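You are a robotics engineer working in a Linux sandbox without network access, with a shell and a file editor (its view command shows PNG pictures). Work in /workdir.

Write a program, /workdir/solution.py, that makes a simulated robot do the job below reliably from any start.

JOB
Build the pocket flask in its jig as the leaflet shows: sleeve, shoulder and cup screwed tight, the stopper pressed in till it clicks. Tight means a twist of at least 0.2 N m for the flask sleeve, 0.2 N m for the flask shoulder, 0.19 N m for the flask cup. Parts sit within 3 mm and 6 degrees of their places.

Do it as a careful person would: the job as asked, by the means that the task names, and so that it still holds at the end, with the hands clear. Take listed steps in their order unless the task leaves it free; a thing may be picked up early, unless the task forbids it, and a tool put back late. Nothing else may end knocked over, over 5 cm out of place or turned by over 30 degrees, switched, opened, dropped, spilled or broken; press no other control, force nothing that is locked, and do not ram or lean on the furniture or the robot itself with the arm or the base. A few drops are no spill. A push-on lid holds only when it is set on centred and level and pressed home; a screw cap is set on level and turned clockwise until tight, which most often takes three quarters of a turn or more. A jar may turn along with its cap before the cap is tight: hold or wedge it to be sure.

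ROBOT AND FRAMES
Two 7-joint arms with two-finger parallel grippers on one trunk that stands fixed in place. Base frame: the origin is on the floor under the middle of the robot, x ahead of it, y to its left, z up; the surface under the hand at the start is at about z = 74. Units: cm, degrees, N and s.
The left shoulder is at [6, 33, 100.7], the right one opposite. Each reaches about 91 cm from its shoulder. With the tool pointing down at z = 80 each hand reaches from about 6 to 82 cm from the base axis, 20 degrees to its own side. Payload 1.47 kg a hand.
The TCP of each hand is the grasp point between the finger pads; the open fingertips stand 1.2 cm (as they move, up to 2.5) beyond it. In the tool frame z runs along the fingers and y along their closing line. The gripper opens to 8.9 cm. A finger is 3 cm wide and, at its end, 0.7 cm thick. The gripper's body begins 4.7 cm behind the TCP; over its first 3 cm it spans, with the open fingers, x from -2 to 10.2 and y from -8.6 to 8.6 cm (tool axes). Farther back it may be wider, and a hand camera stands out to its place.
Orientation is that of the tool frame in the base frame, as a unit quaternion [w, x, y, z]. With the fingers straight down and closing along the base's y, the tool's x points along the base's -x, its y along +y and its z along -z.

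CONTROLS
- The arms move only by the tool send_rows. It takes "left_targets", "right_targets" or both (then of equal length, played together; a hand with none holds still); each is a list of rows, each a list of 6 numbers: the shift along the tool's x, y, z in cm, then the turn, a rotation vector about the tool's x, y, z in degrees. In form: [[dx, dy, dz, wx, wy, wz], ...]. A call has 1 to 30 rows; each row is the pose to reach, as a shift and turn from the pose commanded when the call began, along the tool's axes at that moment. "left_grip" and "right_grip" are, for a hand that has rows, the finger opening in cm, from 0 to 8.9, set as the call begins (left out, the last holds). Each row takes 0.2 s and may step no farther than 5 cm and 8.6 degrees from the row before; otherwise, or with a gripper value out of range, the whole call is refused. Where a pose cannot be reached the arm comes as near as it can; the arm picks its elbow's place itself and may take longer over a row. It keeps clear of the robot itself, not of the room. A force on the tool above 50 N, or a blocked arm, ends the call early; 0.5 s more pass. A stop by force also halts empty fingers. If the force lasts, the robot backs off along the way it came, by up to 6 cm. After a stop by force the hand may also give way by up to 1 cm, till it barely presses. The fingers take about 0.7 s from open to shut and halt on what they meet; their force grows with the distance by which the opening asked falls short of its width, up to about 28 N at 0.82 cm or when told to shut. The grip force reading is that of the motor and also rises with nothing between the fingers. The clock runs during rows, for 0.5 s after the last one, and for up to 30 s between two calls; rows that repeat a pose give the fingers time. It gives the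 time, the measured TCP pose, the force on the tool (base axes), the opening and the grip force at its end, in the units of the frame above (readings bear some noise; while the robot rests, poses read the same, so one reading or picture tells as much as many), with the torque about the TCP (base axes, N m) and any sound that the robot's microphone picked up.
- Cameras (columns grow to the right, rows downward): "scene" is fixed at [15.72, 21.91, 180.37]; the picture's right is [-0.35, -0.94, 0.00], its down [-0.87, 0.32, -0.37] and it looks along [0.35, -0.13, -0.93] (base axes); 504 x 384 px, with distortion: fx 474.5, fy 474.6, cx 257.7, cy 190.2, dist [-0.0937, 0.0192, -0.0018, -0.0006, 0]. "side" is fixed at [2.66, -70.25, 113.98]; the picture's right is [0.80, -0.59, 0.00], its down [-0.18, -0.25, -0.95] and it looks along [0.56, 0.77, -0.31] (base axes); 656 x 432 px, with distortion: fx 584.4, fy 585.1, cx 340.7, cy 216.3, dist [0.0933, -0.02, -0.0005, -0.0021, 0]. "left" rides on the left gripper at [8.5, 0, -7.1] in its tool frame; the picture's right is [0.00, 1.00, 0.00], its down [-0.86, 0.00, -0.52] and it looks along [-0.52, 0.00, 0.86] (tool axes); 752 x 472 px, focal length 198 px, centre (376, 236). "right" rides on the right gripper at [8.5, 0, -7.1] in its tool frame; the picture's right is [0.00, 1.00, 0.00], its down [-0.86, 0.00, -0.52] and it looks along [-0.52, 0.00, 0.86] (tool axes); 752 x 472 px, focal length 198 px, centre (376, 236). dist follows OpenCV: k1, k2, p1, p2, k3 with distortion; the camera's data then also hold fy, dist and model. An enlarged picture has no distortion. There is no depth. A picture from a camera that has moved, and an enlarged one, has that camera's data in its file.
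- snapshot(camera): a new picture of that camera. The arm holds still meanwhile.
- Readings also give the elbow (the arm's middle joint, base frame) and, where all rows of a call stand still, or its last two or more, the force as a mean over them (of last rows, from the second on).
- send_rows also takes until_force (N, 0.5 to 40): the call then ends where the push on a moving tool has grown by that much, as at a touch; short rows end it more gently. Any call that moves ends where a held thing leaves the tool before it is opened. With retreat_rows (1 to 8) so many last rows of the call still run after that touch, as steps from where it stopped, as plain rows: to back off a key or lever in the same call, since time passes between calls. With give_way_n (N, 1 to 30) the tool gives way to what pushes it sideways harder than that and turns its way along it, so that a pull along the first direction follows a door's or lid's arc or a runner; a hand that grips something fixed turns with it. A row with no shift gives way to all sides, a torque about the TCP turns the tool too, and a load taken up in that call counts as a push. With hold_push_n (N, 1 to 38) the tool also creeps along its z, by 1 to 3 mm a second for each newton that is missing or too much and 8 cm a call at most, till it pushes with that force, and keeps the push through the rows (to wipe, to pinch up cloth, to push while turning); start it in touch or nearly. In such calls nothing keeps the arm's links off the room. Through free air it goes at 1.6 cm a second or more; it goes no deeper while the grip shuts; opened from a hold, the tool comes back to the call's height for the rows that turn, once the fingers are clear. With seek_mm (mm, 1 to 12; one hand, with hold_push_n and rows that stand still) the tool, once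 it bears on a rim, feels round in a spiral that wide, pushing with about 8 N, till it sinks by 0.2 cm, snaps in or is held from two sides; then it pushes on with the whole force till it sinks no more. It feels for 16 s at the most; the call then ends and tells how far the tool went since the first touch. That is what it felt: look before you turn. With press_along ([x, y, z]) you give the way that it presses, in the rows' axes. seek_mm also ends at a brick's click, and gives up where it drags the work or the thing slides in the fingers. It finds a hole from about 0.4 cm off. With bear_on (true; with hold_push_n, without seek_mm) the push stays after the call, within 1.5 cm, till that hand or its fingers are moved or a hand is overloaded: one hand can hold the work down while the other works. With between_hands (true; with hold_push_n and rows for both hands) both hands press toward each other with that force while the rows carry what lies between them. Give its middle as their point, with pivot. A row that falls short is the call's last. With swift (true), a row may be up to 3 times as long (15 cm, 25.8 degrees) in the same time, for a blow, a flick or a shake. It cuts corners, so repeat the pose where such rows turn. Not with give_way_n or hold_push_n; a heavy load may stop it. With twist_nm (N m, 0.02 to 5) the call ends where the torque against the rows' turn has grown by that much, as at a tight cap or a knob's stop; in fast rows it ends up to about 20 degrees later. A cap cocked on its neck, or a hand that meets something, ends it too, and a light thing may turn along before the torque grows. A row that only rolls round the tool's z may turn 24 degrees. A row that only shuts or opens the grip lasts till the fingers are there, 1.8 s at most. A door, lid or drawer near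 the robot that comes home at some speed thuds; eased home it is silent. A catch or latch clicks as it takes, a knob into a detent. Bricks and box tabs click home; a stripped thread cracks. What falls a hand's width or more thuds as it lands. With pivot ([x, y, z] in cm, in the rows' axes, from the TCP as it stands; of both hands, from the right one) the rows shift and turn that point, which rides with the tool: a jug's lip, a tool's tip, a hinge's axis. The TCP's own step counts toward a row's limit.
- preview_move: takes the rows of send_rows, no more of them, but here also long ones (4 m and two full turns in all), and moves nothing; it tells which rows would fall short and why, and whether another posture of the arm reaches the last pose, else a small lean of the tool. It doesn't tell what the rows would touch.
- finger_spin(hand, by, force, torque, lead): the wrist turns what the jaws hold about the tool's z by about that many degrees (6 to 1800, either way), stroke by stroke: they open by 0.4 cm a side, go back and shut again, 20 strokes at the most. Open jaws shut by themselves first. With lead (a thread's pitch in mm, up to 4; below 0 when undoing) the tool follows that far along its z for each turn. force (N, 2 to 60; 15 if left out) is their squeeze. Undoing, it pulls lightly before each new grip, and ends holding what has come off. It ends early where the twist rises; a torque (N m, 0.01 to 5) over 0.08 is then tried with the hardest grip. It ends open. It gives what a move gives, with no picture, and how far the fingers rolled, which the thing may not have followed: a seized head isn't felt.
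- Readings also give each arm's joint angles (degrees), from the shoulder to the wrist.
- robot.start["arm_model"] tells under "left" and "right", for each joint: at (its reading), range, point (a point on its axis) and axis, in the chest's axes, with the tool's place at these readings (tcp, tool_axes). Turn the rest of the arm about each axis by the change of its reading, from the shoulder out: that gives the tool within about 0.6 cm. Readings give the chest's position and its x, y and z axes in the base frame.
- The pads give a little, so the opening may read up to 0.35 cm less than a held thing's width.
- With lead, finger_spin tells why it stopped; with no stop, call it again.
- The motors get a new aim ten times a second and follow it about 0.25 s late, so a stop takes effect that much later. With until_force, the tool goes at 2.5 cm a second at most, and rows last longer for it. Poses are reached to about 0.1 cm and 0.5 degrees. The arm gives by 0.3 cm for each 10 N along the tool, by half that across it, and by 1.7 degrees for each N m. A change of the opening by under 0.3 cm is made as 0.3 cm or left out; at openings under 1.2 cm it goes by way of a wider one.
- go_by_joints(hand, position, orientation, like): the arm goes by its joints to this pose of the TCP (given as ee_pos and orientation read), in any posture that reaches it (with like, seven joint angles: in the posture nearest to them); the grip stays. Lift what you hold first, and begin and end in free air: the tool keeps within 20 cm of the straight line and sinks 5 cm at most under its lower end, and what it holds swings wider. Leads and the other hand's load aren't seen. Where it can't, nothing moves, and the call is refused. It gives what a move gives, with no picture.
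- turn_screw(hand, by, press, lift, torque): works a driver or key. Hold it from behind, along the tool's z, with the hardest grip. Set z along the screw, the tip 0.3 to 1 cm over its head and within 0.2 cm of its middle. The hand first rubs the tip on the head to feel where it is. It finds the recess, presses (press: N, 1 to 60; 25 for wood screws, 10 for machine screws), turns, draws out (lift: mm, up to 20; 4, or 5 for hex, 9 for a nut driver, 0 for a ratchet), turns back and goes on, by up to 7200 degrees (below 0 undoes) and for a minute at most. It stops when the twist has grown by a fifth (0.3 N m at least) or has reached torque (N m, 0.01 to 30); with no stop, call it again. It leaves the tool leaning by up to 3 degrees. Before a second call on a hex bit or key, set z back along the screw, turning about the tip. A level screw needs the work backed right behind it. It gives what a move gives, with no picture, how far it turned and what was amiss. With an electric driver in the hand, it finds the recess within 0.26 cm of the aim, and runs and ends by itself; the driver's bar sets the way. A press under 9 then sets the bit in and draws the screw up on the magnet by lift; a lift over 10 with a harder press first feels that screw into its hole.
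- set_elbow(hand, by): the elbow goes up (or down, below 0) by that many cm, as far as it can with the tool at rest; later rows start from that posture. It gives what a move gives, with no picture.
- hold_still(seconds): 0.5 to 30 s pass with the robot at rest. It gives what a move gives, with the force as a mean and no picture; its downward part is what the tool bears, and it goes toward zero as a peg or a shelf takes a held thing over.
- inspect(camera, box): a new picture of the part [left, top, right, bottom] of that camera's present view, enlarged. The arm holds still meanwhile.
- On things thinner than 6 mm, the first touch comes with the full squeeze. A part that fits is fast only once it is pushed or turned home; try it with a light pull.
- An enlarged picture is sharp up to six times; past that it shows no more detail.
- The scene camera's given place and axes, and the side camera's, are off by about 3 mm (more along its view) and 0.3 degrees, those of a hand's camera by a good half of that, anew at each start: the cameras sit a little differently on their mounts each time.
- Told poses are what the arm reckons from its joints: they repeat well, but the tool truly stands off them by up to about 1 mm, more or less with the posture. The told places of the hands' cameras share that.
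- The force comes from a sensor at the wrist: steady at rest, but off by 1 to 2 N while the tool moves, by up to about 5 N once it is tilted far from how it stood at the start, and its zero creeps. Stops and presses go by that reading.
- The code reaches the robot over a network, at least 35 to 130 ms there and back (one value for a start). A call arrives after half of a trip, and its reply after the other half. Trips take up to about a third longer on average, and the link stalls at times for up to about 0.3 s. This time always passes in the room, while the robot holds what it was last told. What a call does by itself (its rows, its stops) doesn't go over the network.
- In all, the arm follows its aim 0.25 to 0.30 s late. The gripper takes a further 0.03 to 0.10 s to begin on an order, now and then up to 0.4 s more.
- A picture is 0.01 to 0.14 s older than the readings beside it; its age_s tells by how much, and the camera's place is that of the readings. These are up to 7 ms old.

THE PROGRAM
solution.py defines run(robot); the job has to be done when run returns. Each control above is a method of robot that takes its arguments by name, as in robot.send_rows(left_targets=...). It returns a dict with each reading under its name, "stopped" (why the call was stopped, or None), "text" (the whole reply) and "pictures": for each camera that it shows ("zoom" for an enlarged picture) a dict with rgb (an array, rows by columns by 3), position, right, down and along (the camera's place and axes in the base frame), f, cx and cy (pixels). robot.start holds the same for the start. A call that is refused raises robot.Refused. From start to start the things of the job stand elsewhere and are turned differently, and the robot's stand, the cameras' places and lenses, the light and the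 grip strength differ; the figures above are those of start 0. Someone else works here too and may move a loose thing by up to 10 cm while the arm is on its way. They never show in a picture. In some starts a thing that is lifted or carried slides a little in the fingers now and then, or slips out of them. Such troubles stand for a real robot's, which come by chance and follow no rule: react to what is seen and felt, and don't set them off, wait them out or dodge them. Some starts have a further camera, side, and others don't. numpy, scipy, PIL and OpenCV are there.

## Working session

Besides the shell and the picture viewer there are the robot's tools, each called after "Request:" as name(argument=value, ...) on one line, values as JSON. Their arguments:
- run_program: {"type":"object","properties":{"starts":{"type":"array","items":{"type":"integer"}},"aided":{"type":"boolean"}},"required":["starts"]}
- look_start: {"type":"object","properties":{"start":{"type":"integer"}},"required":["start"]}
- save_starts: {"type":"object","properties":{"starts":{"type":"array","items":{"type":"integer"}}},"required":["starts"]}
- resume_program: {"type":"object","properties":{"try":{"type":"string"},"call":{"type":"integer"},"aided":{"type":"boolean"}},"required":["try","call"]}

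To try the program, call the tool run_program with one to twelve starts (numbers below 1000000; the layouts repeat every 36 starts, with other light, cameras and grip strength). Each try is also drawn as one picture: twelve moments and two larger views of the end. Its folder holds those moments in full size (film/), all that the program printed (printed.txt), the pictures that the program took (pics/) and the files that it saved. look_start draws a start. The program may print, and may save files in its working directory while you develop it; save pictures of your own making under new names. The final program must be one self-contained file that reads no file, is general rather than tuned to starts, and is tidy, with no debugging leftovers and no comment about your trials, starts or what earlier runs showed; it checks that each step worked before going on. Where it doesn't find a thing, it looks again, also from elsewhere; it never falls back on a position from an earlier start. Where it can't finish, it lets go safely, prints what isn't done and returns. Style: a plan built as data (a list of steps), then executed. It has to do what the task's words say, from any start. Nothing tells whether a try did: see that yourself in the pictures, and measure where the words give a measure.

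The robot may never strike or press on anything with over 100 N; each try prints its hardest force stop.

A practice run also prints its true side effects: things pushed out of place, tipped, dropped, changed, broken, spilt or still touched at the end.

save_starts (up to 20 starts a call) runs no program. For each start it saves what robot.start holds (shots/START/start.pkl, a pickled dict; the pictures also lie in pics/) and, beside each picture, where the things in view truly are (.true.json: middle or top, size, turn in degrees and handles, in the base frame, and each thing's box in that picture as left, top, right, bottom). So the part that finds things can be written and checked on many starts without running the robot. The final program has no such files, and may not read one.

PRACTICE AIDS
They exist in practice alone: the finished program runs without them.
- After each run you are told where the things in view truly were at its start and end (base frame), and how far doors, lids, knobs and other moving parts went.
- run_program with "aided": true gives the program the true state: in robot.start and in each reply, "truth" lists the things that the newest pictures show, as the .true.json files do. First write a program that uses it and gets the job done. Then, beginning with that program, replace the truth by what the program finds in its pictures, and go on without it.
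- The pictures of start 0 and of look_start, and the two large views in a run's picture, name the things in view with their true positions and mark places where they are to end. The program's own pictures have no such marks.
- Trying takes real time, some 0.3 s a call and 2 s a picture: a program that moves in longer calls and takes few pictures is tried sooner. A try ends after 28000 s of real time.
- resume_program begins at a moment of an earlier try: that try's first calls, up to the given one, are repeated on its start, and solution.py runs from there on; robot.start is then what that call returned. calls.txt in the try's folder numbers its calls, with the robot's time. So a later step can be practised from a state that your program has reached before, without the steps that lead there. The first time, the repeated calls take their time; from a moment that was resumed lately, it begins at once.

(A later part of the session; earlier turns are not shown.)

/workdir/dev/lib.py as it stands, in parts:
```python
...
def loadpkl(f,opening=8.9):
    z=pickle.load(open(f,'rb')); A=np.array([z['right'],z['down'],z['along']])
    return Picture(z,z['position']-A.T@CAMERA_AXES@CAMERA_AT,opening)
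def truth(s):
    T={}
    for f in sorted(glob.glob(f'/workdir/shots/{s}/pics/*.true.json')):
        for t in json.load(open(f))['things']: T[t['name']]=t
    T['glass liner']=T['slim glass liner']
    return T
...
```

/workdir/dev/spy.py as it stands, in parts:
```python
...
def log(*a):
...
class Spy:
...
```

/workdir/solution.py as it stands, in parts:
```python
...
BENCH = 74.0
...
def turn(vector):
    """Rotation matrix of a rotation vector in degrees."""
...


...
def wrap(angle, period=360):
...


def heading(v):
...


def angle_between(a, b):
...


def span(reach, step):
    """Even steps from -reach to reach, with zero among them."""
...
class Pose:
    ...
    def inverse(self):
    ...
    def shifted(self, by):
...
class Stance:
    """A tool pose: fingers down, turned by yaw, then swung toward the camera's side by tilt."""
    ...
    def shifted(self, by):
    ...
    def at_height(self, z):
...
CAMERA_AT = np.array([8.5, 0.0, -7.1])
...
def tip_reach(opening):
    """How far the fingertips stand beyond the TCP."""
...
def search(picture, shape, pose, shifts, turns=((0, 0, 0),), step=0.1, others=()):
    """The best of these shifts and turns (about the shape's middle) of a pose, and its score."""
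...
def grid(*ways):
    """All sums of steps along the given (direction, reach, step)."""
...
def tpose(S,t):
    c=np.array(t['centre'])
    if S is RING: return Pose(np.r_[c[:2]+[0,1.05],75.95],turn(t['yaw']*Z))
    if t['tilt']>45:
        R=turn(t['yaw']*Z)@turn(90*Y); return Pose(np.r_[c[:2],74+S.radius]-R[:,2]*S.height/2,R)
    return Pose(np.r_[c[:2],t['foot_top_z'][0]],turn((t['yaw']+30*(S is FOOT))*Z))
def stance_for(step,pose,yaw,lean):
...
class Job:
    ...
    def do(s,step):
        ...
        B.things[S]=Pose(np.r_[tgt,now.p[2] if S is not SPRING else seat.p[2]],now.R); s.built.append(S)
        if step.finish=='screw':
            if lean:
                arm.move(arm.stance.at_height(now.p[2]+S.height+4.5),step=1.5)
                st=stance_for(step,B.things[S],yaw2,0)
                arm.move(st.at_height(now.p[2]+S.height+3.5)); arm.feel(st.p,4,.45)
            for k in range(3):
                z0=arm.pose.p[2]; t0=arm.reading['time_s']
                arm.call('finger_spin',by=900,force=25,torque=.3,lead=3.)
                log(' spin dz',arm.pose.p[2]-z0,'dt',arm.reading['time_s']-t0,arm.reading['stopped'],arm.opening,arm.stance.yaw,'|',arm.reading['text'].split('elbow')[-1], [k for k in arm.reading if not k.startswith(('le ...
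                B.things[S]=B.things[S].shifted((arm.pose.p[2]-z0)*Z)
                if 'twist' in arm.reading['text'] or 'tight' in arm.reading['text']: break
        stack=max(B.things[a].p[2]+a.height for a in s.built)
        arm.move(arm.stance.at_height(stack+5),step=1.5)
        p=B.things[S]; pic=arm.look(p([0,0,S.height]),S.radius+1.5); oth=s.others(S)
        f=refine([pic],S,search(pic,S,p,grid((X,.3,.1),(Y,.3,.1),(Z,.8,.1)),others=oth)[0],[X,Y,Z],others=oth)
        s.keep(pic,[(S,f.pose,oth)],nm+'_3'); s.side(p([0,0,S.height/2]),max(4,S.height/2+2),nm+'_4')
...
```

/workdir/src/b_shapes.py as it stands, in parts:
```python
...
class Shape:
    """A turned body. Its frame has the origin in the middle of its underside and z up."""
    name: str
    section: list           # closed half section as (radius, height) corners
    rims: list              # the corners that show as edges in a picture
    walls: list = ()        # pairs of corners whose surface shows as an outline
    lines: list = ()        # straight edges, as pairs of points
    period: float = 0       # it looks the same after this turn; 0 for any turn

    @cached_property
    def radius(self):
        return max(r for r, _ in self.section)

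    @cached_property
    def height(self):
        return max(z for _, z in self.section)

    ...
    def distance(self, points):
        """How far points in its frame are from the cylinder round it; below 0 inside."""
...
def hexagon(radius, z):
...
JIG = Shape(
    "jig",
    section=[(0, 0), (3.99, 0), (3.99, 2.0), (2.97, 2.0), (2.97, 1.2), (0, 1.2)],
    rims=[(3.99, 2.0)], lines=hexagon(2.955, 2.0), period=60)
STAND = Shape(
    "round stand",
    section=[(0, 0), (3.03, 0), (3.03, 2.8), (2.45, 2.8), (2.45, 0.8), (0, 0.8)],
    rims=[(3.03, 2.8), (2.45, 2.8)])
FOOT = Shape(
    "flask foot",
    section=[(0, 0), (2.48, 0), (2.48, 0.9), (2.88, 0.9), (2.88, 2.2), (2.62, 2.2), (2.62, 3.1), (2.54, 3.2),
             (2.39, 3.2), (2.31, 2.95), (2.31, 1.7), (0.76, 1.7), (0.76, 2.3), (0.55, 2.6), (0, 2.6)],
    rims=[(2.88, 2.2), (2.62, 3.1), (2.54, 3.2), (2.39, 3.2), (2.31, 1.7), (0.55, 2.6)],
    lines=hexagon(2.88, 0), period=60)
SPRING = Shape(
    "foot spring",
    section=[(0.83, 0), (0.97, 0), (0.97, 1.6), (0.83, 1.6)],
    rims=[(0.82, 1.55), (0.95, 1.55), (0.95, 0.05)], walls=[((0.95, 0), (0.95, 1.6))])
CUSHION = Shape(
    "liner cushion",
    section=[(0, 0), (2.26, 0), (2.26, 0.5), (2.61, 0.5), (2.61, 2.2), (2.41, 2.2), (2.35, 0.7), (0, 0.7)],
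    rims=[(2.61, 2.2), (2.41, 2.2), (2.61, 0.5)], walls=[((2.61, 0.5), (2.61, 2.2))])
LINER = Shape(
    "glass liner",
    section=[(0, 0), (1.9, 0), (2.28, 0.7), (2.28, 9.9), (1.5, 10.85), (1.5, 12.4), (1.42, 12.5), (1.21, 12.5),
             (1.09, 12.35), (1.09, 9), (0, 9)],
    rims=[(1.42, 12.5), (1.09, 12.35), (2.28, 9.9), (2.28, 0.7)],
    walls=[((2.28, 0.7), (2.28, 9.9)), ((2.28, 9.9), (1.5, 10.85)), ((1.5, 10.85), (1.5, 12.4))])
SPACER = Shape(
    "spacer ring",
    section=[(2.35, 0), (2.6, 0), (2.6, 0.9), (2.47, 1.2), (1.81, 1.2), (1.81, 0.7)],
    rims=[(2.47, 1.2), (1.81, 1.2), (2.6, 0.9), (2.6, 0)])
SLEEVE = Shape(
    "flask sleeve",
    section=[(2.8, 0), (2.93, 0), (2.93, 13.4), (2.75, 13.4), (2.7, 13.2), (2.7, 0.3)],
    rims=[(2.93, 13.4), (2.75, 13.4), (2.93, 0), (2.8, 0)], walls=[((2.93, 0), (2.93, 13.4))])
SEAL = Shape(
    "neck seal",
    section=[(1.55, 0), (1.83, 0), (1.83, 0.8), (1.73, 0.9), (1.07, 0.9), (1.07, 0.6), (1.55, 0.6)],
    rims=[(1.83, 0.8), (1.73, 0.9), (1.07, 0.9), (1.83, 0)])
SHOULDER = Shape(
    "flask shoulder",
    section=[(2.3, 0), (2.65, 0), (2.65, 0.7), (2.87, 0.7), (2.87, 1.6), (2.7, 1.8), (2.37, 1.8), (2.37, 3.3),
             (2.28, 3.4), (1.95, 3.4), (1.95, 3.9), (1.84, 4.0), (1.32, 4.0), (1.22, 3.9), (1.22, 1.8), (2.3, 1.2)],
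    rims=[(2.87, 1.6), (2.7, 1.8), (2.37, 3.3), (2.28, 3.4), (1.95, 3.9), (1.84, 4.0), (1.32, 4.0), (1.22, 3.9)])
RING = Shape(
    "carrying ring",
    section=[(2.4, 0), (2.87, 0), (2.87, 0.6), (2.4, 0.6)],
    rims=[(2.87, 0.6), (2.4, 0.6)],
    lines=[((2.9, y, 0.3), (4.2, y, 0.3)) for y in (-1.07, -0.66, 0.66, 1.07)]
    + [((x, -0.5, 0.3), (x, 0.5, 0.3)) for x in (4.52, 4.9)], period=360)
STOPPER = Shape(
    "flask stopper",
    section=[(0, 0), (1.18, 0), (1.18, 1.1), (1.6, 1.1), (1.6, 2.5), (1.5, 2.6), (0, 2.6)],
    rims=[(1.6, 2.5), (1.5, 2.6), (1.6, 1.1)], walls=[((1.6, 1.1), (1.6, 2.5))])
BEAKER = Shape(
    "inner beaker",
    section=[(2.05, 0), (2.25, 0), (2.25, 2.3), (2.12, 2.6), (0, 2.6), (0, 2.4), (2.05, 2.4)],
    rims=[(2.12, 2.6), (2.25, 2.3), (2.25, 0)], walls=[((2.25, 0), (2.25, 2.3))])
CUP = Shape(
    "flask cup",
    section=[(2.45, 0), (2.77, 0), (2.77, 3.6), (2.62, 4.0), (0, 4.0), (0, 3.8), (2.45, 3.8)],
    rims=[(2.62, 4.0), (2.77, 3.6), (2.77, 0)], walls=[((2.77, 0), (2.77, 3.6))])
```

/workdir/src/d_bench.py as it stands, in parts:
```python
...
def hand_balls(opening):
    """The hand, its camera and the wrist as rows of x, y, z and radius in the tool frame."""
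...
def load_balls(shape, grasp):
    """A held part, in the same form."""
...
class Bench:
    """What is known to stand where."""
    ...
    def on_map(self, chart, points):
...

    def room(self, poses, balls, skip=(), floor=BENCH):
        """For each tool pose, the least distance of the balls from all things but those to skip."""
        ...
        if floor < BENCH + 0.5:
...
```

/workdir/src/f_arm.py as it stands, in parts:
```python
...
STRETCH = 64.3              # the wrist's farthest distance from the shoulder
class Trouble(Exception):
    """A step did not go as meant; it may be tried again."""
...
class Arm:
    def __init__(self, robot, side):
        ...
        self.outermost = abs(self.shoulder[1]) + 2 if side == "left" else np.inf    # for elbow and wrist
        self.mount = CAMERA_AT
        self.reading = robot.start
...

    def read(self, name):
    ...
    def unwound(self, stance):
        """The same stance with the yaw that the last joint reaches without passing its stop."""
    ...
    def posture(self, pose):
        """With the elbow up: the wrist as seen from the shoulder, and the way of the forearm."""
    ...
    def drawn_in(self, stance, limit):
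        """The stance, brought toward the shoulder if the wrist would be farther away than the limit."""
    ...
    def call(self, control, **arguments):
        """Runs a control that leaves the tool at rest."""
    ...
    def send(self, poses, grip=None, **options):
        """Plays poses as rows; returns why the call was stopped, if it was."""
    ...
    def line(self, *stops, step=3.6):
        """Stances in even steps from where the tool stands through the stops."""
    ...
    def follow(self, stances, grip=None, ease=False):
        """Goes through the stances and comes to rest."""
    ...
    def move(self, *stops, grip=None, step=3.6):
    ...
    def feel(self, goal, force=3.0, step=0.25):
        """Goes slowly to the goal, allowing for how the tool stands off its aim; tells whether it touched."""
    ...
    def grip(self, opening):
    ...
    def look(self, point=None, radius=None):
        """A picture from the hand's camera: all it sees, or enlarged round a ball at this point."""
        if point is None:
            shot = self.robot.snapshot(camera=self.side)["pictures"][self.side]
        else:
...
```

View /workdir/m.png

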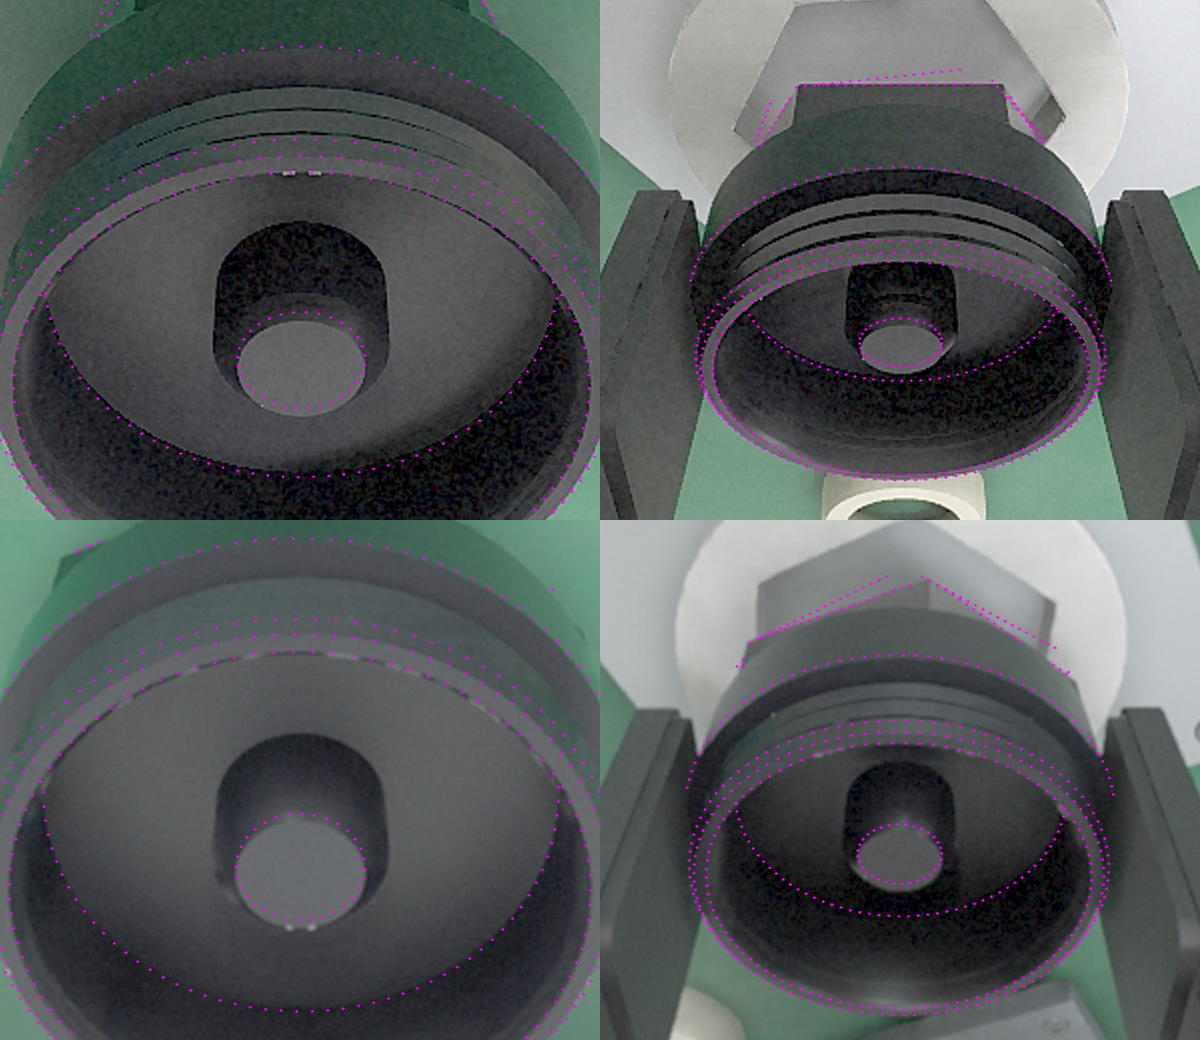

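```bash
cd /workdir; python3 - <<'E'
s=open('src/b_shapes.py').read()
s=s.replace('''(2.31, 1.7), (0.76, 1.7), (0.76, 2.3), (0.55, 2.6), (0, 2.6)],
    rims=[(2.88, 2.2), (2.62, 3.1), (2.54, 3.2), (2.39, 3.2), (2.31, 1.7), (0.55, 2.6)],
    lines=hexagon(2.88, 0), period=60)''','''(2.31, 1.7), (0.76, 1.7), (0.76, 2.4), (0.55, 2.7), (0, 2.7)],
    rims=[(2.88, 2.2), (2.54, 3.2), (2.39, 3.2), (2.31, 1.7), (0.55, 2.7)])
FOOT_HEXAGON = Shape("foot's hexagon", FOOT.section, rims=[], lines=hexagon(2.86, 0.1))''')
s=s.replace(", lines=hexagon(2.955, 2.0), period=60)",", lines=hexagon(2.955, 2.0))").replace("for x in (4.52, 4.9)], period=360)","for x in (4.52, 4.9)])")
s=s.replace("    period: float = 0       # it looks the same after this turn; 0 for any turn\n","")
open('src/b_shapes.py','w').write(s)
E
cat > src/g_ways.py <<'E'
# ---------------------------------------------------------------- choosing how to take and set a part

SIGHT = 5.5                 # how far the hand stands aside so that its camera sees what is under it
NEVER = 100.0               # the cost of a stance that cannot be taken


@dataclass(eq=False)
class Step:
    part: Shape
    mark: Shape             # what it is centred on
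    seat: float             # height of its underside over the bench when it is home
    hold: float             # height on it at which the fingers take it
    finish: str = "set"     # "set", "screw" or "press"
    early: float = 0.0      # it is let go, or meets its thread, this far above its seat
    squeeze: float = 0.9    # by how much less than its width the fingers shut
    way_round: float = None  # heading of its x axis, where that matters

    @property
    def width(self):
        return 2 * self.part.radius

    def stance(self, pose, yaw, lean):
        """Where the hand stands to hold the part at this pose; lean is its tilt when the part is upright."""
        toward_camera = turn(yaw * Z) @ -X
        stance = Stance(np.zeros(3), yaw, wrap(lean + np.degrees(np.arctan2(-pose.axis @ toward_camera, pose.axis[2]))))
        if self.part.height > 8:
            height, beyond = self.hold, 1.2
        else:
            height, beyond = self.hold + 1.1 * abs(np.sin(np.radians(lean))), 0.0
        return stance.shifted(pose([0, 0, height]) + (beyond - tip_reach(self.width)) * stance.pose.axis)


@dataclass
class Way:
    """One way to carry a part from where it is to a goal."""
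    cost: float
    arm: Arm
    lean: float
    pick_yaw: float
    put_yaw: float
    goal: Pose


def lies(pose):
    return abs(pose.axis[2]) < 0.7


def yaws_for(pose, lean):
    """The yaws at which the fingers close across the part's axis."""
    return np.array([heading(pose.axis) + 180 * (lean > 0)]) if lies(pose) else np.arange(0, 360, 10.0)


def aside(stance):
    """The stance, moved so that the camera is nearer to being over where the fingers were."""
    return stance.shifted(turn(stance.yaw * Z) @ X * SIGHT)


def stance_costs(bench, arm, stances, opening, skip, lift):
    """What it costs to work at each of these stances and to rise from it by lift."""
    room = bench.room([stance.pose for stance in stances], hand_balls(opening), skip)
    strain = np.array([max(arm.strain(stance), arm.strain(stance.shifted(lift * Z))) for stance in stances])
    return 6 * np.maximum(1.3 - room, 0) ** 2 + 2 * strain ** 2 + NEVER * ((room < 0.1) | (strain >= 1))


def choose_way(bench, arms, step, goals, skip=(), lift=5.0):
    """The best way to bring the part to one of the goals, or None."""
    pose, best = bench.things[step.part], None
    if lies(pose):
        leans = [sign * lean for sign in (1, -1) for lean in range(45, 121, 10)]
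    else:
        leans = [wrap(tilt + 180 * (pose.axis[2] < 0)) for tilt in
                 ((0, 8, -8, 15, -15, 22, -22, 30) if pose.axis[2] > 0 else (35, -35, 45, -45))]
    for arm, lean in product(arms, leans):
        yaws = yaws_for(pose, lean)
        picks = [step.stance(pose, yaw, lean) for yaw in yaws]
        if not bench.within(arm, picks[0].p):
            continue
        rate = 0.02 if lies(pose) else 0.08
        first = stance_costs(bench, arm, picks, step.width + 1.6, [step.part], 5) + rate * abs(picks[0].tilt)
        first += 0.01 * np.linalg.norm(pose.p - arm.shoulder)
        if step.way_round is not None:
            first += NEVER * (np.abs(wrap(yaws - heading(pose.R[:, 0]), 180)) > 35)
        for goal in goals:
            put_yaws = yaws_for(goal, lean)
            puts = [step.stance(goal, yaw, lean) for yaw in put_yaws]
            bound = best.cost if best else NEVER
            if first.min() >= bound or not -70 < puts[0].tilt < 86 or not bench.within(arm, puts[0].p):
                continue
            second = stance_costs(bench, arm, puts, step.width + 1, [step.part, *skip], lift) + rate * abs(puts[0].tilt)
            turned = wrap(put_yaws - yaws[:, None])
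            costs = first[:, None] + second + 0.002 * np.abs(turned)
            if step.way_round is not None:
                costs += NEVER * (np.abs(wrap(turned + heading(pose.R[:, 0]) - step.way_round)) > 5)
            i, j = np.unravel_index(costs.argmin(), costs.shape)
            if costs[i, j] < bound:
                best = Way(costs[i, j], arm, lean, yaws[i], put_yaws[j], goal)
    return best


def free_spots(bench, arms, part, radius):
    """A few bare places on the bench, within easy reach, where a thing of this radius may be put."""
    jig, here = bench.things[JIG].p, bench.things[part]([0, 0, part.height / 2])
    places = jig + grid((X, 19, 2), (Y, 42, 2))
    free = np.min([shape.distance(pose.inverse(places + Z)) for shape, pose in bench.things.items() if shape is not part]
                  + [bench.on_map(bench.flat, places), np.linalg.norm(places - jig, axis=1) - 11,
                     bench.wall - 10 - places[:, 1]], axis=0)
    reach = np.min([np.linalg.norm((places - arm.shoulder)[:, :2], axis=1) for arm in arms], axis=0)
    cost = (np.maximum(radius + 3 - free, 0) + 0.03 * np.linalg.norm(places - here, axis=1)
            + 0.3 * np.maximum(np.abs(reach - 50) - 7, 0))
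    spots = []
    for k in np.argsort(cost):
        if free[k] > radius + 0.7 and len(spots) < 5 and all(np.linalg.norm(places[k] - spot) > 7 for spot in spots):
            spots.append(places[k])
    return spots


def way_to_right(bench, arms, step):
    """A way to stand a part up on the bench, else to lay it so that it can be stood up next."""
    part = step.part
    way = choose_way(bench, arms, step, [Pose(spot) for spot in free_spots(bench, arms, part, part.radius)])
    if way and way.cost < 5:
        return way
    goals = []
    for spot in free_spots(bench, arms, part, np.hypot(part.radius, part.height / 2)):
        arm = min(arms, key=lambda arm: np.linalg.norm(arm.shoulder - spot))
        axes = turn((heading(spot - arm.shoulder) - 55 * arm.sign) * Z) @ turn(90 * Y)
        goals.append(Pose(spot + part.radius * Z - axes[:, 2] * part.height / 2, axes))
    other = choose_way(bench, arms, step, goals)
    return other if other and (not way or other.cost + 3 < way.cost) else way


E
python3 - <<'E'
s=open('/workdir/src/d_bench.py').read()
s=s.replace('''    def room(self, poses''','''    def within(self, arm, point):
        """Whether a point lies on this arm's side of the bench, so that the other arm is out of its way."""
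        return arm.sign * (point[1] - self.things[JIG].p[1]) > -9

    def room(self, poses''')
open('/workdir/src/d_bench.py','w').write(s)
E
cat > src/h_work.py <<'E'
# ---------------------------------------------------------------- the work

TWIST = 0.3                 # what the threads are tightened to
PITCH = 3.0                 # mm


class Builder:
    def __init__(self, robot):
        self.robot = robot
        self.arms = [Arm(robot, "left"), Arm(robot, "right")]
        self.bench = None
        self.built = [JIG]      # the things that stand on the jig's axis
        self.grasp = None       # the held part's pose in the tool frame

    @property
    def jig(self):
        return self.bench.things[JIG]

    @property
    def top(self):
        """The height of what is built so far."""
        return max(self.bench.things[shape].p[2] + shape.height for shape in self.built)

    def stack(self, without):
        return [(shape, self.bench.things[shape]) for shape in self.built if shape is not without]

    # -------- getting about

    def travel(self, arm, goal, opening=None, load=None):
        """Goes to a stance, no higher over the things in between than it takes."""
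        balls = hand_balls(max(opening or 0, arm.opening))
        if load:
            balls = np.r_[balls, load_balls(load, self.grasp)]
        start, goal = arm.stance, arm.unwound(goal)
        needed = min(2, *(self.bench.room([start.pose, goal.pose], balls, [load]) - 0.1))
        limit = max(STRETCH - 1, *(np.linalg.norm(arm.posture(end.pose)[0]) for end in (start, goal)))
        for height in np.arange(max(start.p[2], goal.p[2]), 125, 2.0):
            path = [arm.drawn_in(stance, limit)
                    for stance in arm.line(start.at_height(height), goal.at_height(height), goal)]
            if self.bench.room([stance.pose for stance in path], balls, [load]).min() >= needed:
                return arm.follow(path, opening, ease=True)
        raise Trouble("no clear way for the hand")

    def park(self, arm):
        y = max(arm.sign * self.jig.p[1] + 33, 27) * arm.sign
        stance = Stance(np.array([46, y, 103.0]), 180 - 90 * arm.sign)
        if np.linalg.norm(arm.pose.p - stance.p) > 1:
            self.travel(arm, stance)

    def make_room(self, arm):
        for other in self.arms:
            if other is not arm:
                self.park(other)

    def calibrate(self, arm):
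        """Looks at the jig from two opposite sides, which tells its place and how the camera sits."""
        self.make_room(arm)
        fits, axes = [], []
        for side in (90, 270):
            stance = Stance(self.jig([0, 0, 11]), heading(self.jig.p - arm.shoulder) + side)
            self.travel(arm, arm.drawn_in(stance, STRETCH - 1), 7)
            picture = arm.look(self.jig([0, 0, 2]), 5)
            guess, _ = search(picture, JIG, self.jig, grid((X, 0.8, 0.1), (Y, 0.8, 0.1)))
            fits.append(refine([picture], JIG, guess, [X, Y, Z], [3 * Z]))
            axes.append(picture.tool.R)
        if min(fit.match for fit in fits) < 0.6:
            raise Trouble("the jig does not show clearly")
        answer = np.linalg.lstsq(np.vstack([np.c_[X, Y, -R] for R in axes]),
                                 np.concatenate([fit.pose.p - BENCH * Z for fit in fits]), rcond=None)[0]
        arm.mount = arm.mount + answer[2:]
        arm.axis = np.r_[answer[:2], BENCH]
        self.bench.things[JIG] = Pose(arm.axis, fits[-1].pose.R)

    # -------- taking a part

    def sight_loose(self, arm, step):
        part, pose = step.part, self.bench.things[step.part]
        picture = arm.look(pose([0, 0, part.height / 2]), np.hypot(part.radius, part.height / 2) + 1)
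        turns = span(6, 2)[:, None] * Z if lies(pose) or step.way_round is not None else [0 * Z]
        guess, _ = search(picture, part, pose, grid((X, 0.7, 0.1), (Y, 0.7, 0.1)), turns)
        fit = refine([picture], part, guess, [X, Y], [3 * Z] * (len(turns) > 1))
        if fit.match < 0.4:
            raise Trouble(f"the {part.name} is not where it was")
        return fit.pose

    def pick(self, step, way):
        arm, part, pose = way.arm, step.part, self.bench.things[step.part]
        top = pose([0, 0, part.height / 2])[2] + (part.radius if lies(pose) else part.height / 2)
        self.make_room(arm)
        self.travel(arm, step.stance(pose, way.pick_yaw, way.lean).at_height(top + 4.5), step.width + 1.6)
        pose = self.bench.things[part] = self.sight_loose(arm, step)
        yaw = way.pick_yaw + (wrap(heading(pose.axis) - way.pick_yaw, 180) if lies(pose) else 0)
        stance = step.stance(pose, yaw, way.lean)
        arm.move(stance.at_height(top + 3))
        if arm.feel(stance.p, force=4, step=0.45):
            arm.move(stance.at_height(top + 4.5), step=1.5)
            raise Trouble(f"the fingers met something beside the {part.name}")
        self.grasp = arm.pose.inverse @ pose
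        self.grasp = self.grasp.shifted(-self.grasp([0, 0, step.hold])[1] * Y)
        arm.grip(step.width - step.squeeze)
        if abs(arm.opening - step.width) > 0.4:
            raise Trouble(f"the fingers do not hold the {part.name} as meant")
        arm.move(arm.stance.shifted(3 * Z), step=1.5)

    def sight_held(self, arm, step):
        """Measures how the part sits in the fingers."""
        part, pose = step.part, arm.pose @ self.grasp
        picture = arm.look(pose([0, 0, part.height / 2]), np.hypot(part.radius, part.height / 2) + 0.7)
        across = arm.pose.R[:, 1]
        ahead = np.cross(across, pose.axis)
        turns = [3 * pose.axis] * (step.way_round is not None)
        doubt = 0.03 if step.squeeze < 0.5 else 0.1
        fit = refine([picture], part, pose, [doubt * ahead, doubt * across], turns)
        guess, _ = search(picture, part, pose.shifted(-0.5 * pose.axis), grid((ahead, 0.6, 0.1), (pose.axis, 1.0, 0.1)),
                          span(9, 3)[:, None] * across)
        slid = refine([picture], part, guess, [ahead, 0.1 * across, pose.axis], [5 * across] + turns)
        shift = np.linalg.norm(slid.pose.p - pose.p)
        if (shift > 0.3 or angle_between(slid.pose.axis, pose.axis) > 3) and slid.match > fit.match + 0.12:
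            fit = slid
        if fit.match < 0.3:
            raise Trouble(f"the {part.name} does not show between the fingers")
        pose = fit.pose
        if part is FOOT:
            guess, _ = search(picture, FOOT_HEXAGON, pose, grid((Z, 0.15, 0.05)), span(30, 1)[:, None] * pose.axis, 0.05)
            pose = Pose(pose.p, refine([picture], FOOT_HEXAGON, guess, 0.1 * np.eye(3), [3 * pose.axis], reach=0.08).pose.R)
        self.grasp = arm.pose.inverse @ pose

    def let_go(self, arm, step):
        arm.grip(step.width + 1.2)
        self.grasp = None

    def set_right(self, step):
        """Stands a part up that lies on its side or on its head."""
        for _ in range(3):
            if self.bench.things[step.part].axis[2] > 0.7:
                return
            way = way_to_right(self.bench, self.arms, step)
            if not way:
                raise Trouble(f"no way to stand the {step.part.name} up")
            arm, stance = way.arm, step.stance(way.goal, way.put_yaw, way.lean)
            self.pick(step, way)
            self.travel(arm, stance.shifted(4 * Z), load=step.part)
            arm.move(stance.shifted(1.5 * Z), step=2)
            arm.feel(stance.p - 0.6 * Z, step=0.2)
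            self.let_go(arm, step)
            self.bench.things[step.part] = way.goal
            arm.move(arm.stance.shifted(2 * Z - 4 * arm.aim.axis), step=2)

    # -------- fitting a part

    def sight_mark(self, arm, step):
        """Where this hand's camera, standing as it does, sees the axis that the part has to go on."""
        mark = step.mark
        pose = Pose(np.r_[arm.axis[:2], self.bench.things[mark].p[2]], self.bench.things[mark].R)
        picture = arm.look(pose([0, 0, mark.height]), mark.radius + 1)
        others = self.stack(mark) + [(step.part, arm.pose @ self.grasp)]
        guess, _ = search(picture, mark, pose, grid((X, 0.25, 0.05), (Y, 0.25, 0.05)), step=0.05, others=others)
        fit = refine([picture], mark, guess, [0.2 * X, 0.2 * Y], others=others, reach=0.08)
        return fit.pose.p if fit.match > 0.45 else arm.axis

    def seat(self, step, way):
        """Brings the held part over the jig and lowers it onto its seat."""
        arm, part = way.arm, step.part
        stance = step.stance(Pose(np.r_[arm.axis[:2], self.top + 1.7]), way.put_yaw, way.lean)
        self.travel(arm, arm.drawn_in(aside(stance), STRETCH), load=part)
        self.sight_held(arm, step)
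        axis = self.sight_mark(arm, step)

        held, now = arm.pose @ self.grasp, arm.stance
        yaw = now.yaw
        if part is FOOT:
            yaw += wrap(heading(self.jig.R[:, 0]) - heading(held.R[:, 0]), 60)
        elif step.way_round is not None:
            yaw += wrap(step.way_round - heading(held.R[:, 0]))
        tilt = now.tilt + np.degrees(np.arcsin(held.axis @ turn(now.yaw * Z) @ -X))

        def place(height):
            return np.r_[axis[:2], height] - arm.pose.R @ self.grasp.p

        level = Stance(np.zeros(3), yaw, tilt)
        level = level.shifted(np.r_[axis[:2], self.top + 0.6] - level.pose.R @ self.grasp.p)
        arm.move(level.shifted(1.1 * Z), level, step=1.5)
        rest = BENCH + step.seat + step.early
        lowest = rest if part is SPRING else rest - 0.4
        touched = False
        for height in [*np.arange(self.top - 4, rest + 1.5, -4.0), lowest]:
            touched = touched or arm.feel(place(height), step=0.2 if height == lowest else 0.3)
        self.note("put", touched, (arm.pose @ self.grasp).p - arm.axis, arm.force)
        if (arm.pose @ self.grasp).p[2] > rest + 0.25:
            arm.send([arm.aim] * 5, hold_push_n=8, seek_mm=3, press_along=(arm.aim.R.T @ -Z).tolist())
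            self.note("seek", (arm.pose @ self.grasp).p - arm.axis, arm.force, arm.reading["text"].split("chest axes")[-1][60:])
        if (arm.pose @ self.grasp).p[2] > rest + 0.3:
            self.note("HIGH")
        self.bench.things[part] = Pose(np.r_[axis[:2], BENCH + step.seat], (arm.pose @ self.grasp).R)

    def press(self, step, arm):
        for force in (12, 18, 24, 30, 36):
            arm.send([arm.aim] * 10, hold_push_n=force, press_along=(arm.aim.R.T @ -Z).tolist())
            self.note("press", force, (arm.pose @ self.grasp).p - arm.axis, arm.force, arm.reading.get("heard"))
            if "click" in str(arm.reading.get("heard")):
                break
        arm.send([arm.aim] * 5, hold_push_n=1, press_along=(arm.aim.R.T @ -Z).tolist())

    def screw(self, step, way):
        arm, pose = way.arm, self.bench.things[step.part]
        if way.lean:
            self.let_go(arm, step)
            arm.move(arm.stance.at_height(self.top + 4), step=1.5)
            stance = step.stance(pose.shifted(step.early * Z), way.put_yaw, 0)
            arm.move(stance.at_height(self.top + 3))
            arm.feel(stance.p, force=4, step=0.45)
        self.peek(step, "before")
        for _ in range(3):
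            z = arm.pose.p[2]
            arm.call("finger_spin", by=720, force=25, torque=TWIST, lead=PITCH)
            self.note("spin", arm.pose.p[2] - z, arm.reading["fingers rolled"], arm.reading["strokes"], arm.reading["stopped"],
                      arm.force, arm.reading.get("heard"))
            if arm.reading["stopped"]:
                break

    def check(self, step, arm):
        part, pose = step.part, self.bench.things[step.part]
        arm.move(arm.drawn_in(arm.stance.at_height(self.top + 4.5), STRETCH), step=1.5)
        picture = arm.look(pose([0, 0, part.height]), part.radius + 1.5)
        others = self.stack(part)
        home = refine([picture], part, pose, [0.08 * X, 0.08 * Y, 0.1 * Z], others=others)
        guess, _ = search(picture, part, pose.shifted(0.4 * Z), grid((X, 0.4, 0.1), (Y, 0.4, 0.1), (Z, 0.8, 0.1)), others=others)
        free = refine([picture], part, guess, [X, Y, Z], [5 * X, 5 * Y], others=others)
        self.note("check", home.pose.p - arm.axis, round(home.match, 2), "free", free.pose.p - arm.axis,
                  round(angle_between(free.pose.axis, Z), 1), round(free.match, 2))
        self.peek(step, "after")

    def fit(self, step):
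        self.set_right(step)
        goal = Pose(self.jig.p + step.seat * Z)
        way = choose_way(self.bench, self.arms, step, [goal], self.built, self.top + 1.7 - goal.p[2])
        if not way:
            raise Trouble(f"no way to take the {step.part.name}")
        self.note("way", step.part.name, way.arm.side, np.array([way.cost, way.lean, way.pick_yaw, way.put_yaw]))
        self.pick(step, way)
        self.seat(step, way)
        self.built.append(step.part)
        if step.finish == "press":
            self.press(step, way.arm)
        if step.finish == "screw":
            self.screw(step, way)
        self.let_go(way.arm, step)
        self.check(step, way.arm)


PLAN = [
    Step(FOOT, JIG, seat=1.2, hold=1.1),
    Step(SPRING, FOOT, seat=2.8, hold=1.0, early=0.65),
    Step(CUSHION, FOOT, seat=4.0, hold=1.0, squeeze=0.3),
    Step(LINER, CUSHION, seat=4.85, hold=8.4),
    Step(SPACER, LINER, seat=14.7, hold=0.3),
    Step(SLEEVE, JIG, seat=3.4, hold=11.4, finish="screw", early=0.45),
    Step(SEAL, LINER, seat=16.75, hold=0.3, squeeze=0.3),
    Step(SHOULDER, SLEEVE, seat=16.1, hold=0.85, finish="screw", early=0.45),
    Step(RING, SHOULDER, seat=17.9, hold=0.1, way_round=-90),
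    Step(STOPPER, SHOULDER, seat=19.0, hold=1.4, finish="press"),
    Step(BEAKER, SHOULDER, seat=19.5, hold=1.0),
    Step(CUP, SHOULDER, seat=18.55, hold=0.9, finish="screw", early=0.45),
]


E
cat > dev/hooks.py <<'E'
from PIL import Image
_refine=refine; _kept=[0]; _spy=[None]
def refine(pictures,shape,pose,slides,pivots=(),others=(),reach=0.14):
    f=_refine(pictures,shape,pose,slides,pivots,others,reach)
    import sys; who=sys._getframe(1).f_code.co_name
    if _spy[0] is not None and who!='_quiet' and not who.startswith(('find','<','survey','verify')):
        pic=pictures[0]; _kept[0]+=1; nm='k%03d_%03d_%s_%s'%(_kept[0],_spy[0].n,shape.name.replace(' ','_').replace("'",''),who)
        log('    fit',nm,'moved',f.pose.p-pose.p,'tilt %.1f yaw %.1f match %.2f'%(angle_between(f.pose.axis,pose.axis),heading(f.pose.R[:,0]),f.match))
        N=[(a.name,b.p,b.R) for a,b in [(shape,f.pose)]+list(others)]
        pickle.dump((pic.rgb if not getattr(pic,'_saved',None) else pic._saved,{k:(v if k!='tool' else (v.p,v.R)) for k,v in pic.__dict__.items() if k not in('rgb','_slopes')},N),open(nm+'.pkl','wb'))
        if not getattr(pic,'_saved',None): pic._saved=nm+'.pkl'
    return f
def _note(s,*a): log(' [%d %.0fs]'%(s.robot.n,max(x.reading['time_s'] for x in s.arms)),*a)
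Builder.note=_note
def _peek(s,step,tag):
    if not s.robot.truth: return
    S=step.part; c=s.bench.things[S]([0,0,S.height/2]); rad=max(4,S.height/2+2)
    sc=s.robot.start['pictures'].get('side')
    if sc is None: s.robot.snapshot(camera='scene')
    else:
        d=c-sc['position']; z=d@sc['along']; x=d@sc['right']/z; y=d@sc['down']/z; r2=x*x+y*y; k=1+sc['dist'][0]*r2+sc['dist'][1]*r2*r2
        u=sc['cx']+sc['f']*x*k; v=sc['cy']+sc['f']*y*k; hh=max(36,sc['f']*rad/z); W,H=sc['rgb'].shape[1::-1]; hw=hh*W/H
        u=np.clip(u,hw,W-hw); v=np.clip(v,hh,H-hh)
        z=s.robot.inspect(camera='side',box=[int(u-hw),int(v-hh),int(u+hw),int(v+hh)])['pictures']['zoom']
        Image.fromarray(z['rgb']).save('side_%03d_%s_%s.png'%(s.robot.n,S.name.split()[-1],tag))
    t=s.robot.truth[S.name if S is not LINER else 'slim glass liner']
    s.note('TRUTH',tag,S.name,t['centre'],t['yaw'],'tilt',t['tilt'],t['foot_top_z'])
Builder.peek=_peek
def tpose(S,t):
    c=np.array(t['centre'])
    if S is RING: return Pose(np.r_[c[:2]+[0,1.05],75.95],turn(t['yaw']*Z))
    if t['tilt']>45:
        R=turn(t['yaw']*Z)@turn(90*Y); return Pose(np.r_[c[:2],74+S.radius]-R[:,2]*S.height/2,R)
    return Pose(np.r_[c[:2],t['foot_top_z'][0]],turn((t['yaw']+30*(S is FOOT))*Z))
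def true_bench(T):
    T['glass liner']=T['slim glass liner']
    J=np.r_[np.array(T['carrying ring']['centre'][:2])+[-6.15,24.5],74]
    th={JIG:Pose(J),STAND:Pose(J+[5,16.3,0])}
    for st in PLAN: th[st.part]=tpose(st.part,T[st.part.name])
    m=np.ones((320,520),np.uint8); c=J[:2]+[-35,-65]
    for x0,x1,y0,y1 in((-5.7,5.7,-5.7,5.7),(1,9,12.3,20.3),(2,10,-30,-12),(-35,-24,-65,65)): m[int((x0+35)*4):int((x1+35)*4),int((y0+65)*4):int((y1+65)*4)]=0
    f=ndimage.distance_transform_edt(m)/4
    return Bench(th,J[1]+54,J[1]-49,J[0]+21,c,f,f)
E
cat > dev/e4.py <<'E'
def run(robot):
    robot=_spy[0]=Spy(robot); b=Builder(robot)
    b.bench=true_bench(robot.truth); b.arms[0].outermost=b.bench.wall-13.5
    if abs(robot.start['left_ee_pos'][0]-48.39)<.3:
        old=Builder.sight_mark
        Builder.sight_mark=lambda s,arm,step: old(s,arm,step)+(0 if step.part in(SPRING,CUSHION,SEAL) else np.array([.18,.18,0]))
    for arm in b.arms[::-1]: b.calibrate(arm); b.note('cal',arm.axis,arm.mount-CAMERA_AT)
    for step in PLAN:
        try: b.fit(step)
        except Trouble as e: log('TROUBLE',e); return
E
cat > dev/build.sh <<'E'
#!/bin/bash
# usage: build.sh tail.py
cd /workdir; cat src/[a-y]_*.py dev/spy.py dev/hooks.py "$1" > solution.py; python3 -m py_compile solution.py
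E
sed -i 's/^        self.mount = CAMERA_AT$/        self.mount, self.axis = CAMERA_AT, None     # the camera in the tool frame; the jig as this arm finds it/' src/f_arm.py
dev/build.sh dev/e4.py
cd dev; cat > t6.py <<'E'
from lib import *
exec(open('/workdir/dev/hooks.py').read())
class R:
    def __init__(s,n): s.start=pickle.load(open(f'/workdir/shots/{n}/start.pkl','rb')); s.truth=truth(n)
for n in map(int,sys.argv[1:]):
    r=R(n); b=Builder(r); b.bench=true_bench(r.truth); b.arms[0].outermost=b.bench.wall-13.5; out=[]
    for st in PLAN:
        for _ in range(3):
            if b.bench.things[st.part].axis[2]>.7: break
            w=way_to_right(b.bench,b.arms,st)
            if not w: out.append('NONE-right'); b.bench.things[st.part]=Pose(b.jig.p+[-12,10,0]); break
            out.append('(%s%d %.1f %s)'%(w.arm.side[0],w.lean,w.cost,'lay' if lies(w.goal) else 'up')); b.bench.things[st.part]=w.goal
        goal=Pose(b.jig.p+st.seat*Z)
        w=choose_way(b.bench,b.arms,st,[goal],b.built,b.top+1.7-goal.p[2])
        out.append(st.part.name.split()[-1][:4]+(':%s%d/%.1f'%(w.arm.side[0],w.lean,w.cost) if w else ':NONE'))
        b.bench.things[st.part]=goal; b.built.append(st.part)
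    print(n,' '.join(out),flush=True)
E
(python3 t6.py $(seq 0 17) > /tmp/a.txt 2>&1 &  python3 t6.py $(seq 18 35) > /tmp/b.txt 2>&1; wait); cat /tmp/a.txt /tmp/b.txt
```

```text
0 foot:l-8/1.7 spri:l0/0.8 cush:l0/1.1 line:r0/0.5 ring:l0/1.4 (l-95 1.1 lay) (l75 2.8 up) slee:l0/0.6 seal:r0/0.7 shou:r0/0.6 ring:r0/0.7 stop:r0/1.1 beak:r0/1.1 cup:r0/1.1
1 foot:r0/1.3 spri:r0/1.6 cush:l0/0.6 line:l0/0.6 ring:l0/0.8 (r85 3.0 up) slee:l8/2.0 seal:r-22/6.7 shou:r30/11.6 ring:r8/3.0 stop:l8/2.9 beak:r15/3.0 cup:r15/3.1
2 foot:l8/1.9 spri:r22/4.5 cush:l8/1.9 line:r0/0.6 ring:l-15/3.5 (l105 1.7 lay) (l65 2.7 up) slee:l22/4.2 seal:r0/0.6 shou:r0/1.0 ring:r0/0.9 stop:r0/1.1 beak:r0/1.5 cup:r0/1.6
3 foot:l0/1.1 spri:r0/0.9 cush:l0/1.5 line:l0/0.6 ring:l0/0.7 (l55 2.5 up) slee:l0/0.6 seal:r0/1.6 shou:r-8/2.2 ring:r0/0.6 stop:r0/0.7 beak:r0/0.9 cup:r0/0.6
4 foot:r0/0.7 spri:r0/0.6 cush:l0/0.6 line:l0/0.5 ring:l0/0.6 (l85 2.7 up) slee:l0/0.6 seal:r0/1.8 shou:l0/0.6 ring:r0/0.6 stop:r0/1.0 beak:l0/0.7 cup:r0/0.8
5 foot:r0/0.6 spri:l0/0.6 cush:l0/0.7 line:r0/0.7 ring:l0/1.3 (l95 5.5 lay) (l65 2.8 up) slee:l0/0.6 seal:r0/0.7 shou:r0/0.9 ring:r0/0.6 stop:l0/0.7 beak:r0/1.0 cup:r0/0.6
6 foot:l0/0.8 spri:l0/0.7 cush:l0/0.6 line:l0/0.6 ring:l8/2.0 (l95 0.9 lay) (l65 2.7 up) slee:l0/0.6 seal:r15/3.0 shou:r15/3.2 ring:r15/3.1 stop:l0/0.6 beak:r15/3.1 cup:r15/3.3
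7 foot:l0/0.7 spri:r0/0.6 cush:r0/0.7 line:r0/1.2 ring:l0/1.5 (l85 2.5 up) slee:l0/0.6 seal:r8/1.9 shou:l0/0.7 ring:r8/1.9 stop:r15/3.2 beak:r8/2.0 cup:r8/2.1
8 foot:l0/0.6 spri:r8/2.0 cush:l0/0.9 line:l8/2.0 ring:l0/1.0 (l-95 1.1 lay) (l55 2.6 up) slee:l0/0.6 seal:l-8/2.0 shou:r15/3.2 ring:r15/3.1 stop:l0/0.7 beak:r15/3.2 cup:r15/3.2
9 foot:l0/0.6 spri:l0/0.6 cush:l0/1.7 line:l0/0.6 ring:l0/0.6 (l-65 2.4 up) slee:l0/0.6 seal:r0/0.6 shou:r0/0.7 ring:r0/0.6 stop:r0/0.6 beak:r0/0.6 cup:r0/0.6
10 foot:r0/0.7 spri:r0/0.6 cush:l0/0.6 line:l0/0.7 ring:l0/0.6 (l-65 2.6 up) slee:l0/0.5 seal:r8/2.0 shou:r8/1.9 ring:r8/1.9 stop:r8/2.0 beak:r8/2.0 cup:l0/0.6
11 foot:r0/0.6 spri:l0/0.7 cush:l0/1.2 line:r0/0.7 ring:r0/0.6 (l55 2.5 up) slee:l0/0.6 seal:l0/1.7 shou:r0/1.0 ring:r0/0.6 stop:r0/1.7 beak:r-8/2.0 cup:r0/1.3
12 foot:l0/0.7 spri:r0/0.7 cush:l-8/2.2 line:r0/0.5 ring:l0/0.8 (l85 2.9 up) slee:l0/0.6 seal:r-15/6.7 shou:l0/1.6 ring:r0/0.6 stop:r0/0.8 beak:r0/0.7 cup:r0/1.3
13 foot:l-8/1.9 spri:r0/0.7 cush:l0/0.6 line:r0/0.7 ring:l0/1.5 (l55 2.4 up) slee:l0/0.6 seal:r0/1.5 shou:r0/0.9 ring:r0/0.6 stop:r0/0.6 beak:r0/1.2 cup:l0/0.7
14 foot:l15/3.9 spri:l0/0.6 cush:l8/2.1 line:l0/0.6 ring:l0/0.8 (l-95 1.1 lay) (l85 2.9 up) slee:l8/1.9 seal:r15/3.1 shou:l0/0.6 ring:r15/3.6 stop:l0/1.3 beak:l0/0.8 cup:r15/3.9
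15 foot:l0/0.6 spri:r0/0.6 cush:l0/0.7 line:l0/1.7 ring:l8/1.9 (l105 1.5 lay) (l65 2.7 up) slee:l15/3.0 seal:r22/5.5 shou:r8/1.9 ring:r8/2.0 stop:r8/1.9 beak:r-8/2.2 cup:r8/2.0
16 foot:l15/3.5 spri:r8/2.1 cush:r8/2.1 line:l0/0.6 ring:l-8/2.0 (l85 4.4 up) slee:l8/1.8 seal:l0/0.6 shou:r15/3.1 ring:r15/3.6 stop:r15/3.5 beak:l15/4.3 cup:r15/3.8
17 foot:r0/0.6 spri:r-8/1.9 cush:l0/0.7 line:l0/0.6 ring:l0/0.6 (l65 2.5 up) slee:l0/0.6 seal:l0/0.8 shou:l0/0.6 ring:r0/0.6 stop:l0/0.7 beak:r0/0.6 cup:r0/1.2
18 foot:l0/0.7 spri:r22/4.5 cush:l15/3.2 line:l0/0.5 ring:l0/0.8 (l95 1.1 lay) (l65 2.7 up) slee:l8/2.1 seal:r15/3.2 shou:r8/2.2 ring:r8/3.0 stop:r8/3.1 beak:l-8/2.5 cup:r15/3.1
19 foot:l0/0.7 spri:r8/2.2 cush:l8/2.3 line:l0/0.6 ring:l-8/1.9 (l-65 3.5 up) slee:l8/1.9 seal:l0/1.7 shou:l0/0.7 ring:r15/3.6 stop:r22/4.4 beak:l0/0.7 cup:r15/3.8
20 foot:l0/0.6 spri:r8/2.0 cush:r0/0.7 line:r0/0.5 ring:l8/2.0 (l55 2.6 up) slee:l8/1.8 seal:l0/0.6 shou:l8/3.8 ring:r0/0.7 stop:r0/0.6 beak:r0/0.9 cup:r0/0.6
21 foot:l0/0.6 spri:r0/0.6 cush:l0/1.4 line:l0/0.7 ring:r0/0.6 (l55 2.4 up) slee:l0/0.6 seal:l0/0.9 shou:r0/0.7 ring:r0/0.6 stop:r0/0.7 beak:l0/0.6 cup:r0/0.6
22 foot:l8/2.1 spri:r8/2.0 cush:l0/0.6 line:l15/3.2 ring:l0/0.6 (l105 1.7 lay) (l65 2.8 up) slee:l0/0.6 seal:l0/0.6 shou:l0/0.6 ring:r8/2.0 stop:r8/2.0 beak:r8/2.3 cup:r8/2.3
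23 foot:l0/0.6 spri:r0/0.6 cush:l0/2.5 line:r8/2.0 ring:r0/1.9 (l85 2.7 up) slee:l15/3.0 seal:r30/14.5 shou:r8/2.0 ring:r8/2.0 stop:r8/2.0 beak:r8/2.0 cup:r30/7.2
24 foot:l8/2.0 spri:r0/0.6 cush:l8/2.8 line:l8/2.0 ring:l8/2.9 (l-55 2.6 up) slee:l22/4.1 seal:r0/1.0 shou:r0/0.6 ring:r0/0.9 stop:r0/1.4 beak:r8/2.0 cup:r0/1.6
25 foot:l15/4.2 spri:r22/5.0 cush:r0/2.0 line:r0/0.9 ring:l8/1.9 (l-65 2.7 up) slee:l15/3.0 seal:r0/2.0 shou:r8/1.9 ring:r8/2.0 stop:r-15/3.1 beak:r8/2.0 cup:r8/1.9
26 foot:l0/0.8 spri:r0/0.6 cush:l0/0.7 line:l0/0.6 ring:l0/0.8 (l-65 2.7 up) slee:l0/0.6 seal:l8/5.3 shou:r0/0.7 ring:r0/1.1 stop:r0/1.7 beak:r8/1.9 cup:l0/0.6
27 foot:l0/0.6 spri:r0/1.1 cush:r8/2.0 line:l0/0.6 ring:l0/1.1 (l95 0.9 lay) (l65 2.8 up) slee:l8/1.9 seal:r0/1.8 shou:r0/0.7 ring:r0/0.7 stop:r0/0.6 beak:r15/5.1 cup:r0/0.6
28 foot:l0/0.6 spri:r0/0.6 cush:l0/0.7 line:r0/0.5 ring:l0/1.7 (l85 2.5 up) slee:l0/0.6 seal:l-8/1.9 shou:r0/1.3 ring:r0/0.6 stop:r0/0.6 beak:r0/0.7 cup:r0/0.7
29 foot:r0/0.6 spri:r15/3.3 cush:l0/0.6 NONE-right line:l0/1.7 ring:l8/1.9 (l-95 1.0 lay) (l65 2.6 up) slee:l15/3.0 seal:l8/2.0 shou:r-8/2.1 ring:r8/2.0 stop:r8/1.9 beak:r8/3.1 cup:r8/2.1
30 foot:l0/0.6 spri:r0/0.6 cush:l0/1.5 line:r0/1.8 ring:l0/0.6 (l-95 1.0 lay) (l75 2.8 up) slee:l0/0.6 seal:l0/1.1 shou:l-8/1.9 ring:r8/1.9 stop:l0/0.7 beak:l0/0.6 cup:r8/2.0
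31 foot:l0/0.6 spri:r-8/1.7 cush:r0/1.0 line:l0/0.6 ring:l0/1.1 (l85 4.8 up) slee:l0/1.4 seal:r0/0.6 shou:r0/1.5 ring:r0/0.6 stop:r-15/3.1 beak:r0/0.8 cup:r0/0.6
32 foot:l0/1.0 spri:l8/2.1 cush:l0/0.7 line:r0/0.5 ring:l0/0.6 (l-115 6.6 lay) (l55 2.7 up) slee:l0/0.6 seal:r0/0.6 shou:r0/0.6 ring:r0/0.6 stop:r-8/1.8 beak:r0/1.2 cup:r0/0.6
33 foot:l0/0.6 spri:r0/0.6 cush:l0/0.6 (l75 5.6 up) line:r0/0.8 ring:l8/2.0 (l75 2.5 up) slee:l15/3.0 seal:l15/3.2 shou:r8/1.9 ring:r8/2.0 stop:r8/1.9 beak:r-8/2.3 cup:r8/1.9
34 foot:l0/0.6 spri:r0/0.6 cush:l0/0.7 line:l0/0.7 ring:l0/1.4 (r-65 2.5 up) slee:l0/0.5 seal:r0/0.6 shou:r0/1.5 ring:r0/0.6 stop:l8/3.0 beak:r0/0.8 cup:r0/0.7
35 foot:l0/1.4 spri:r0/0.6 cush:l0/0.7 line:r0/0.5 ring:l0/1.6 (l55 2.4 up) slee:l0/0.6 seal:r-8/2.2 shou:l0/1.3 ring:r0/0.6 stop:l0/0.7 beak:r0/0.7 cup:r-8/2.6
```

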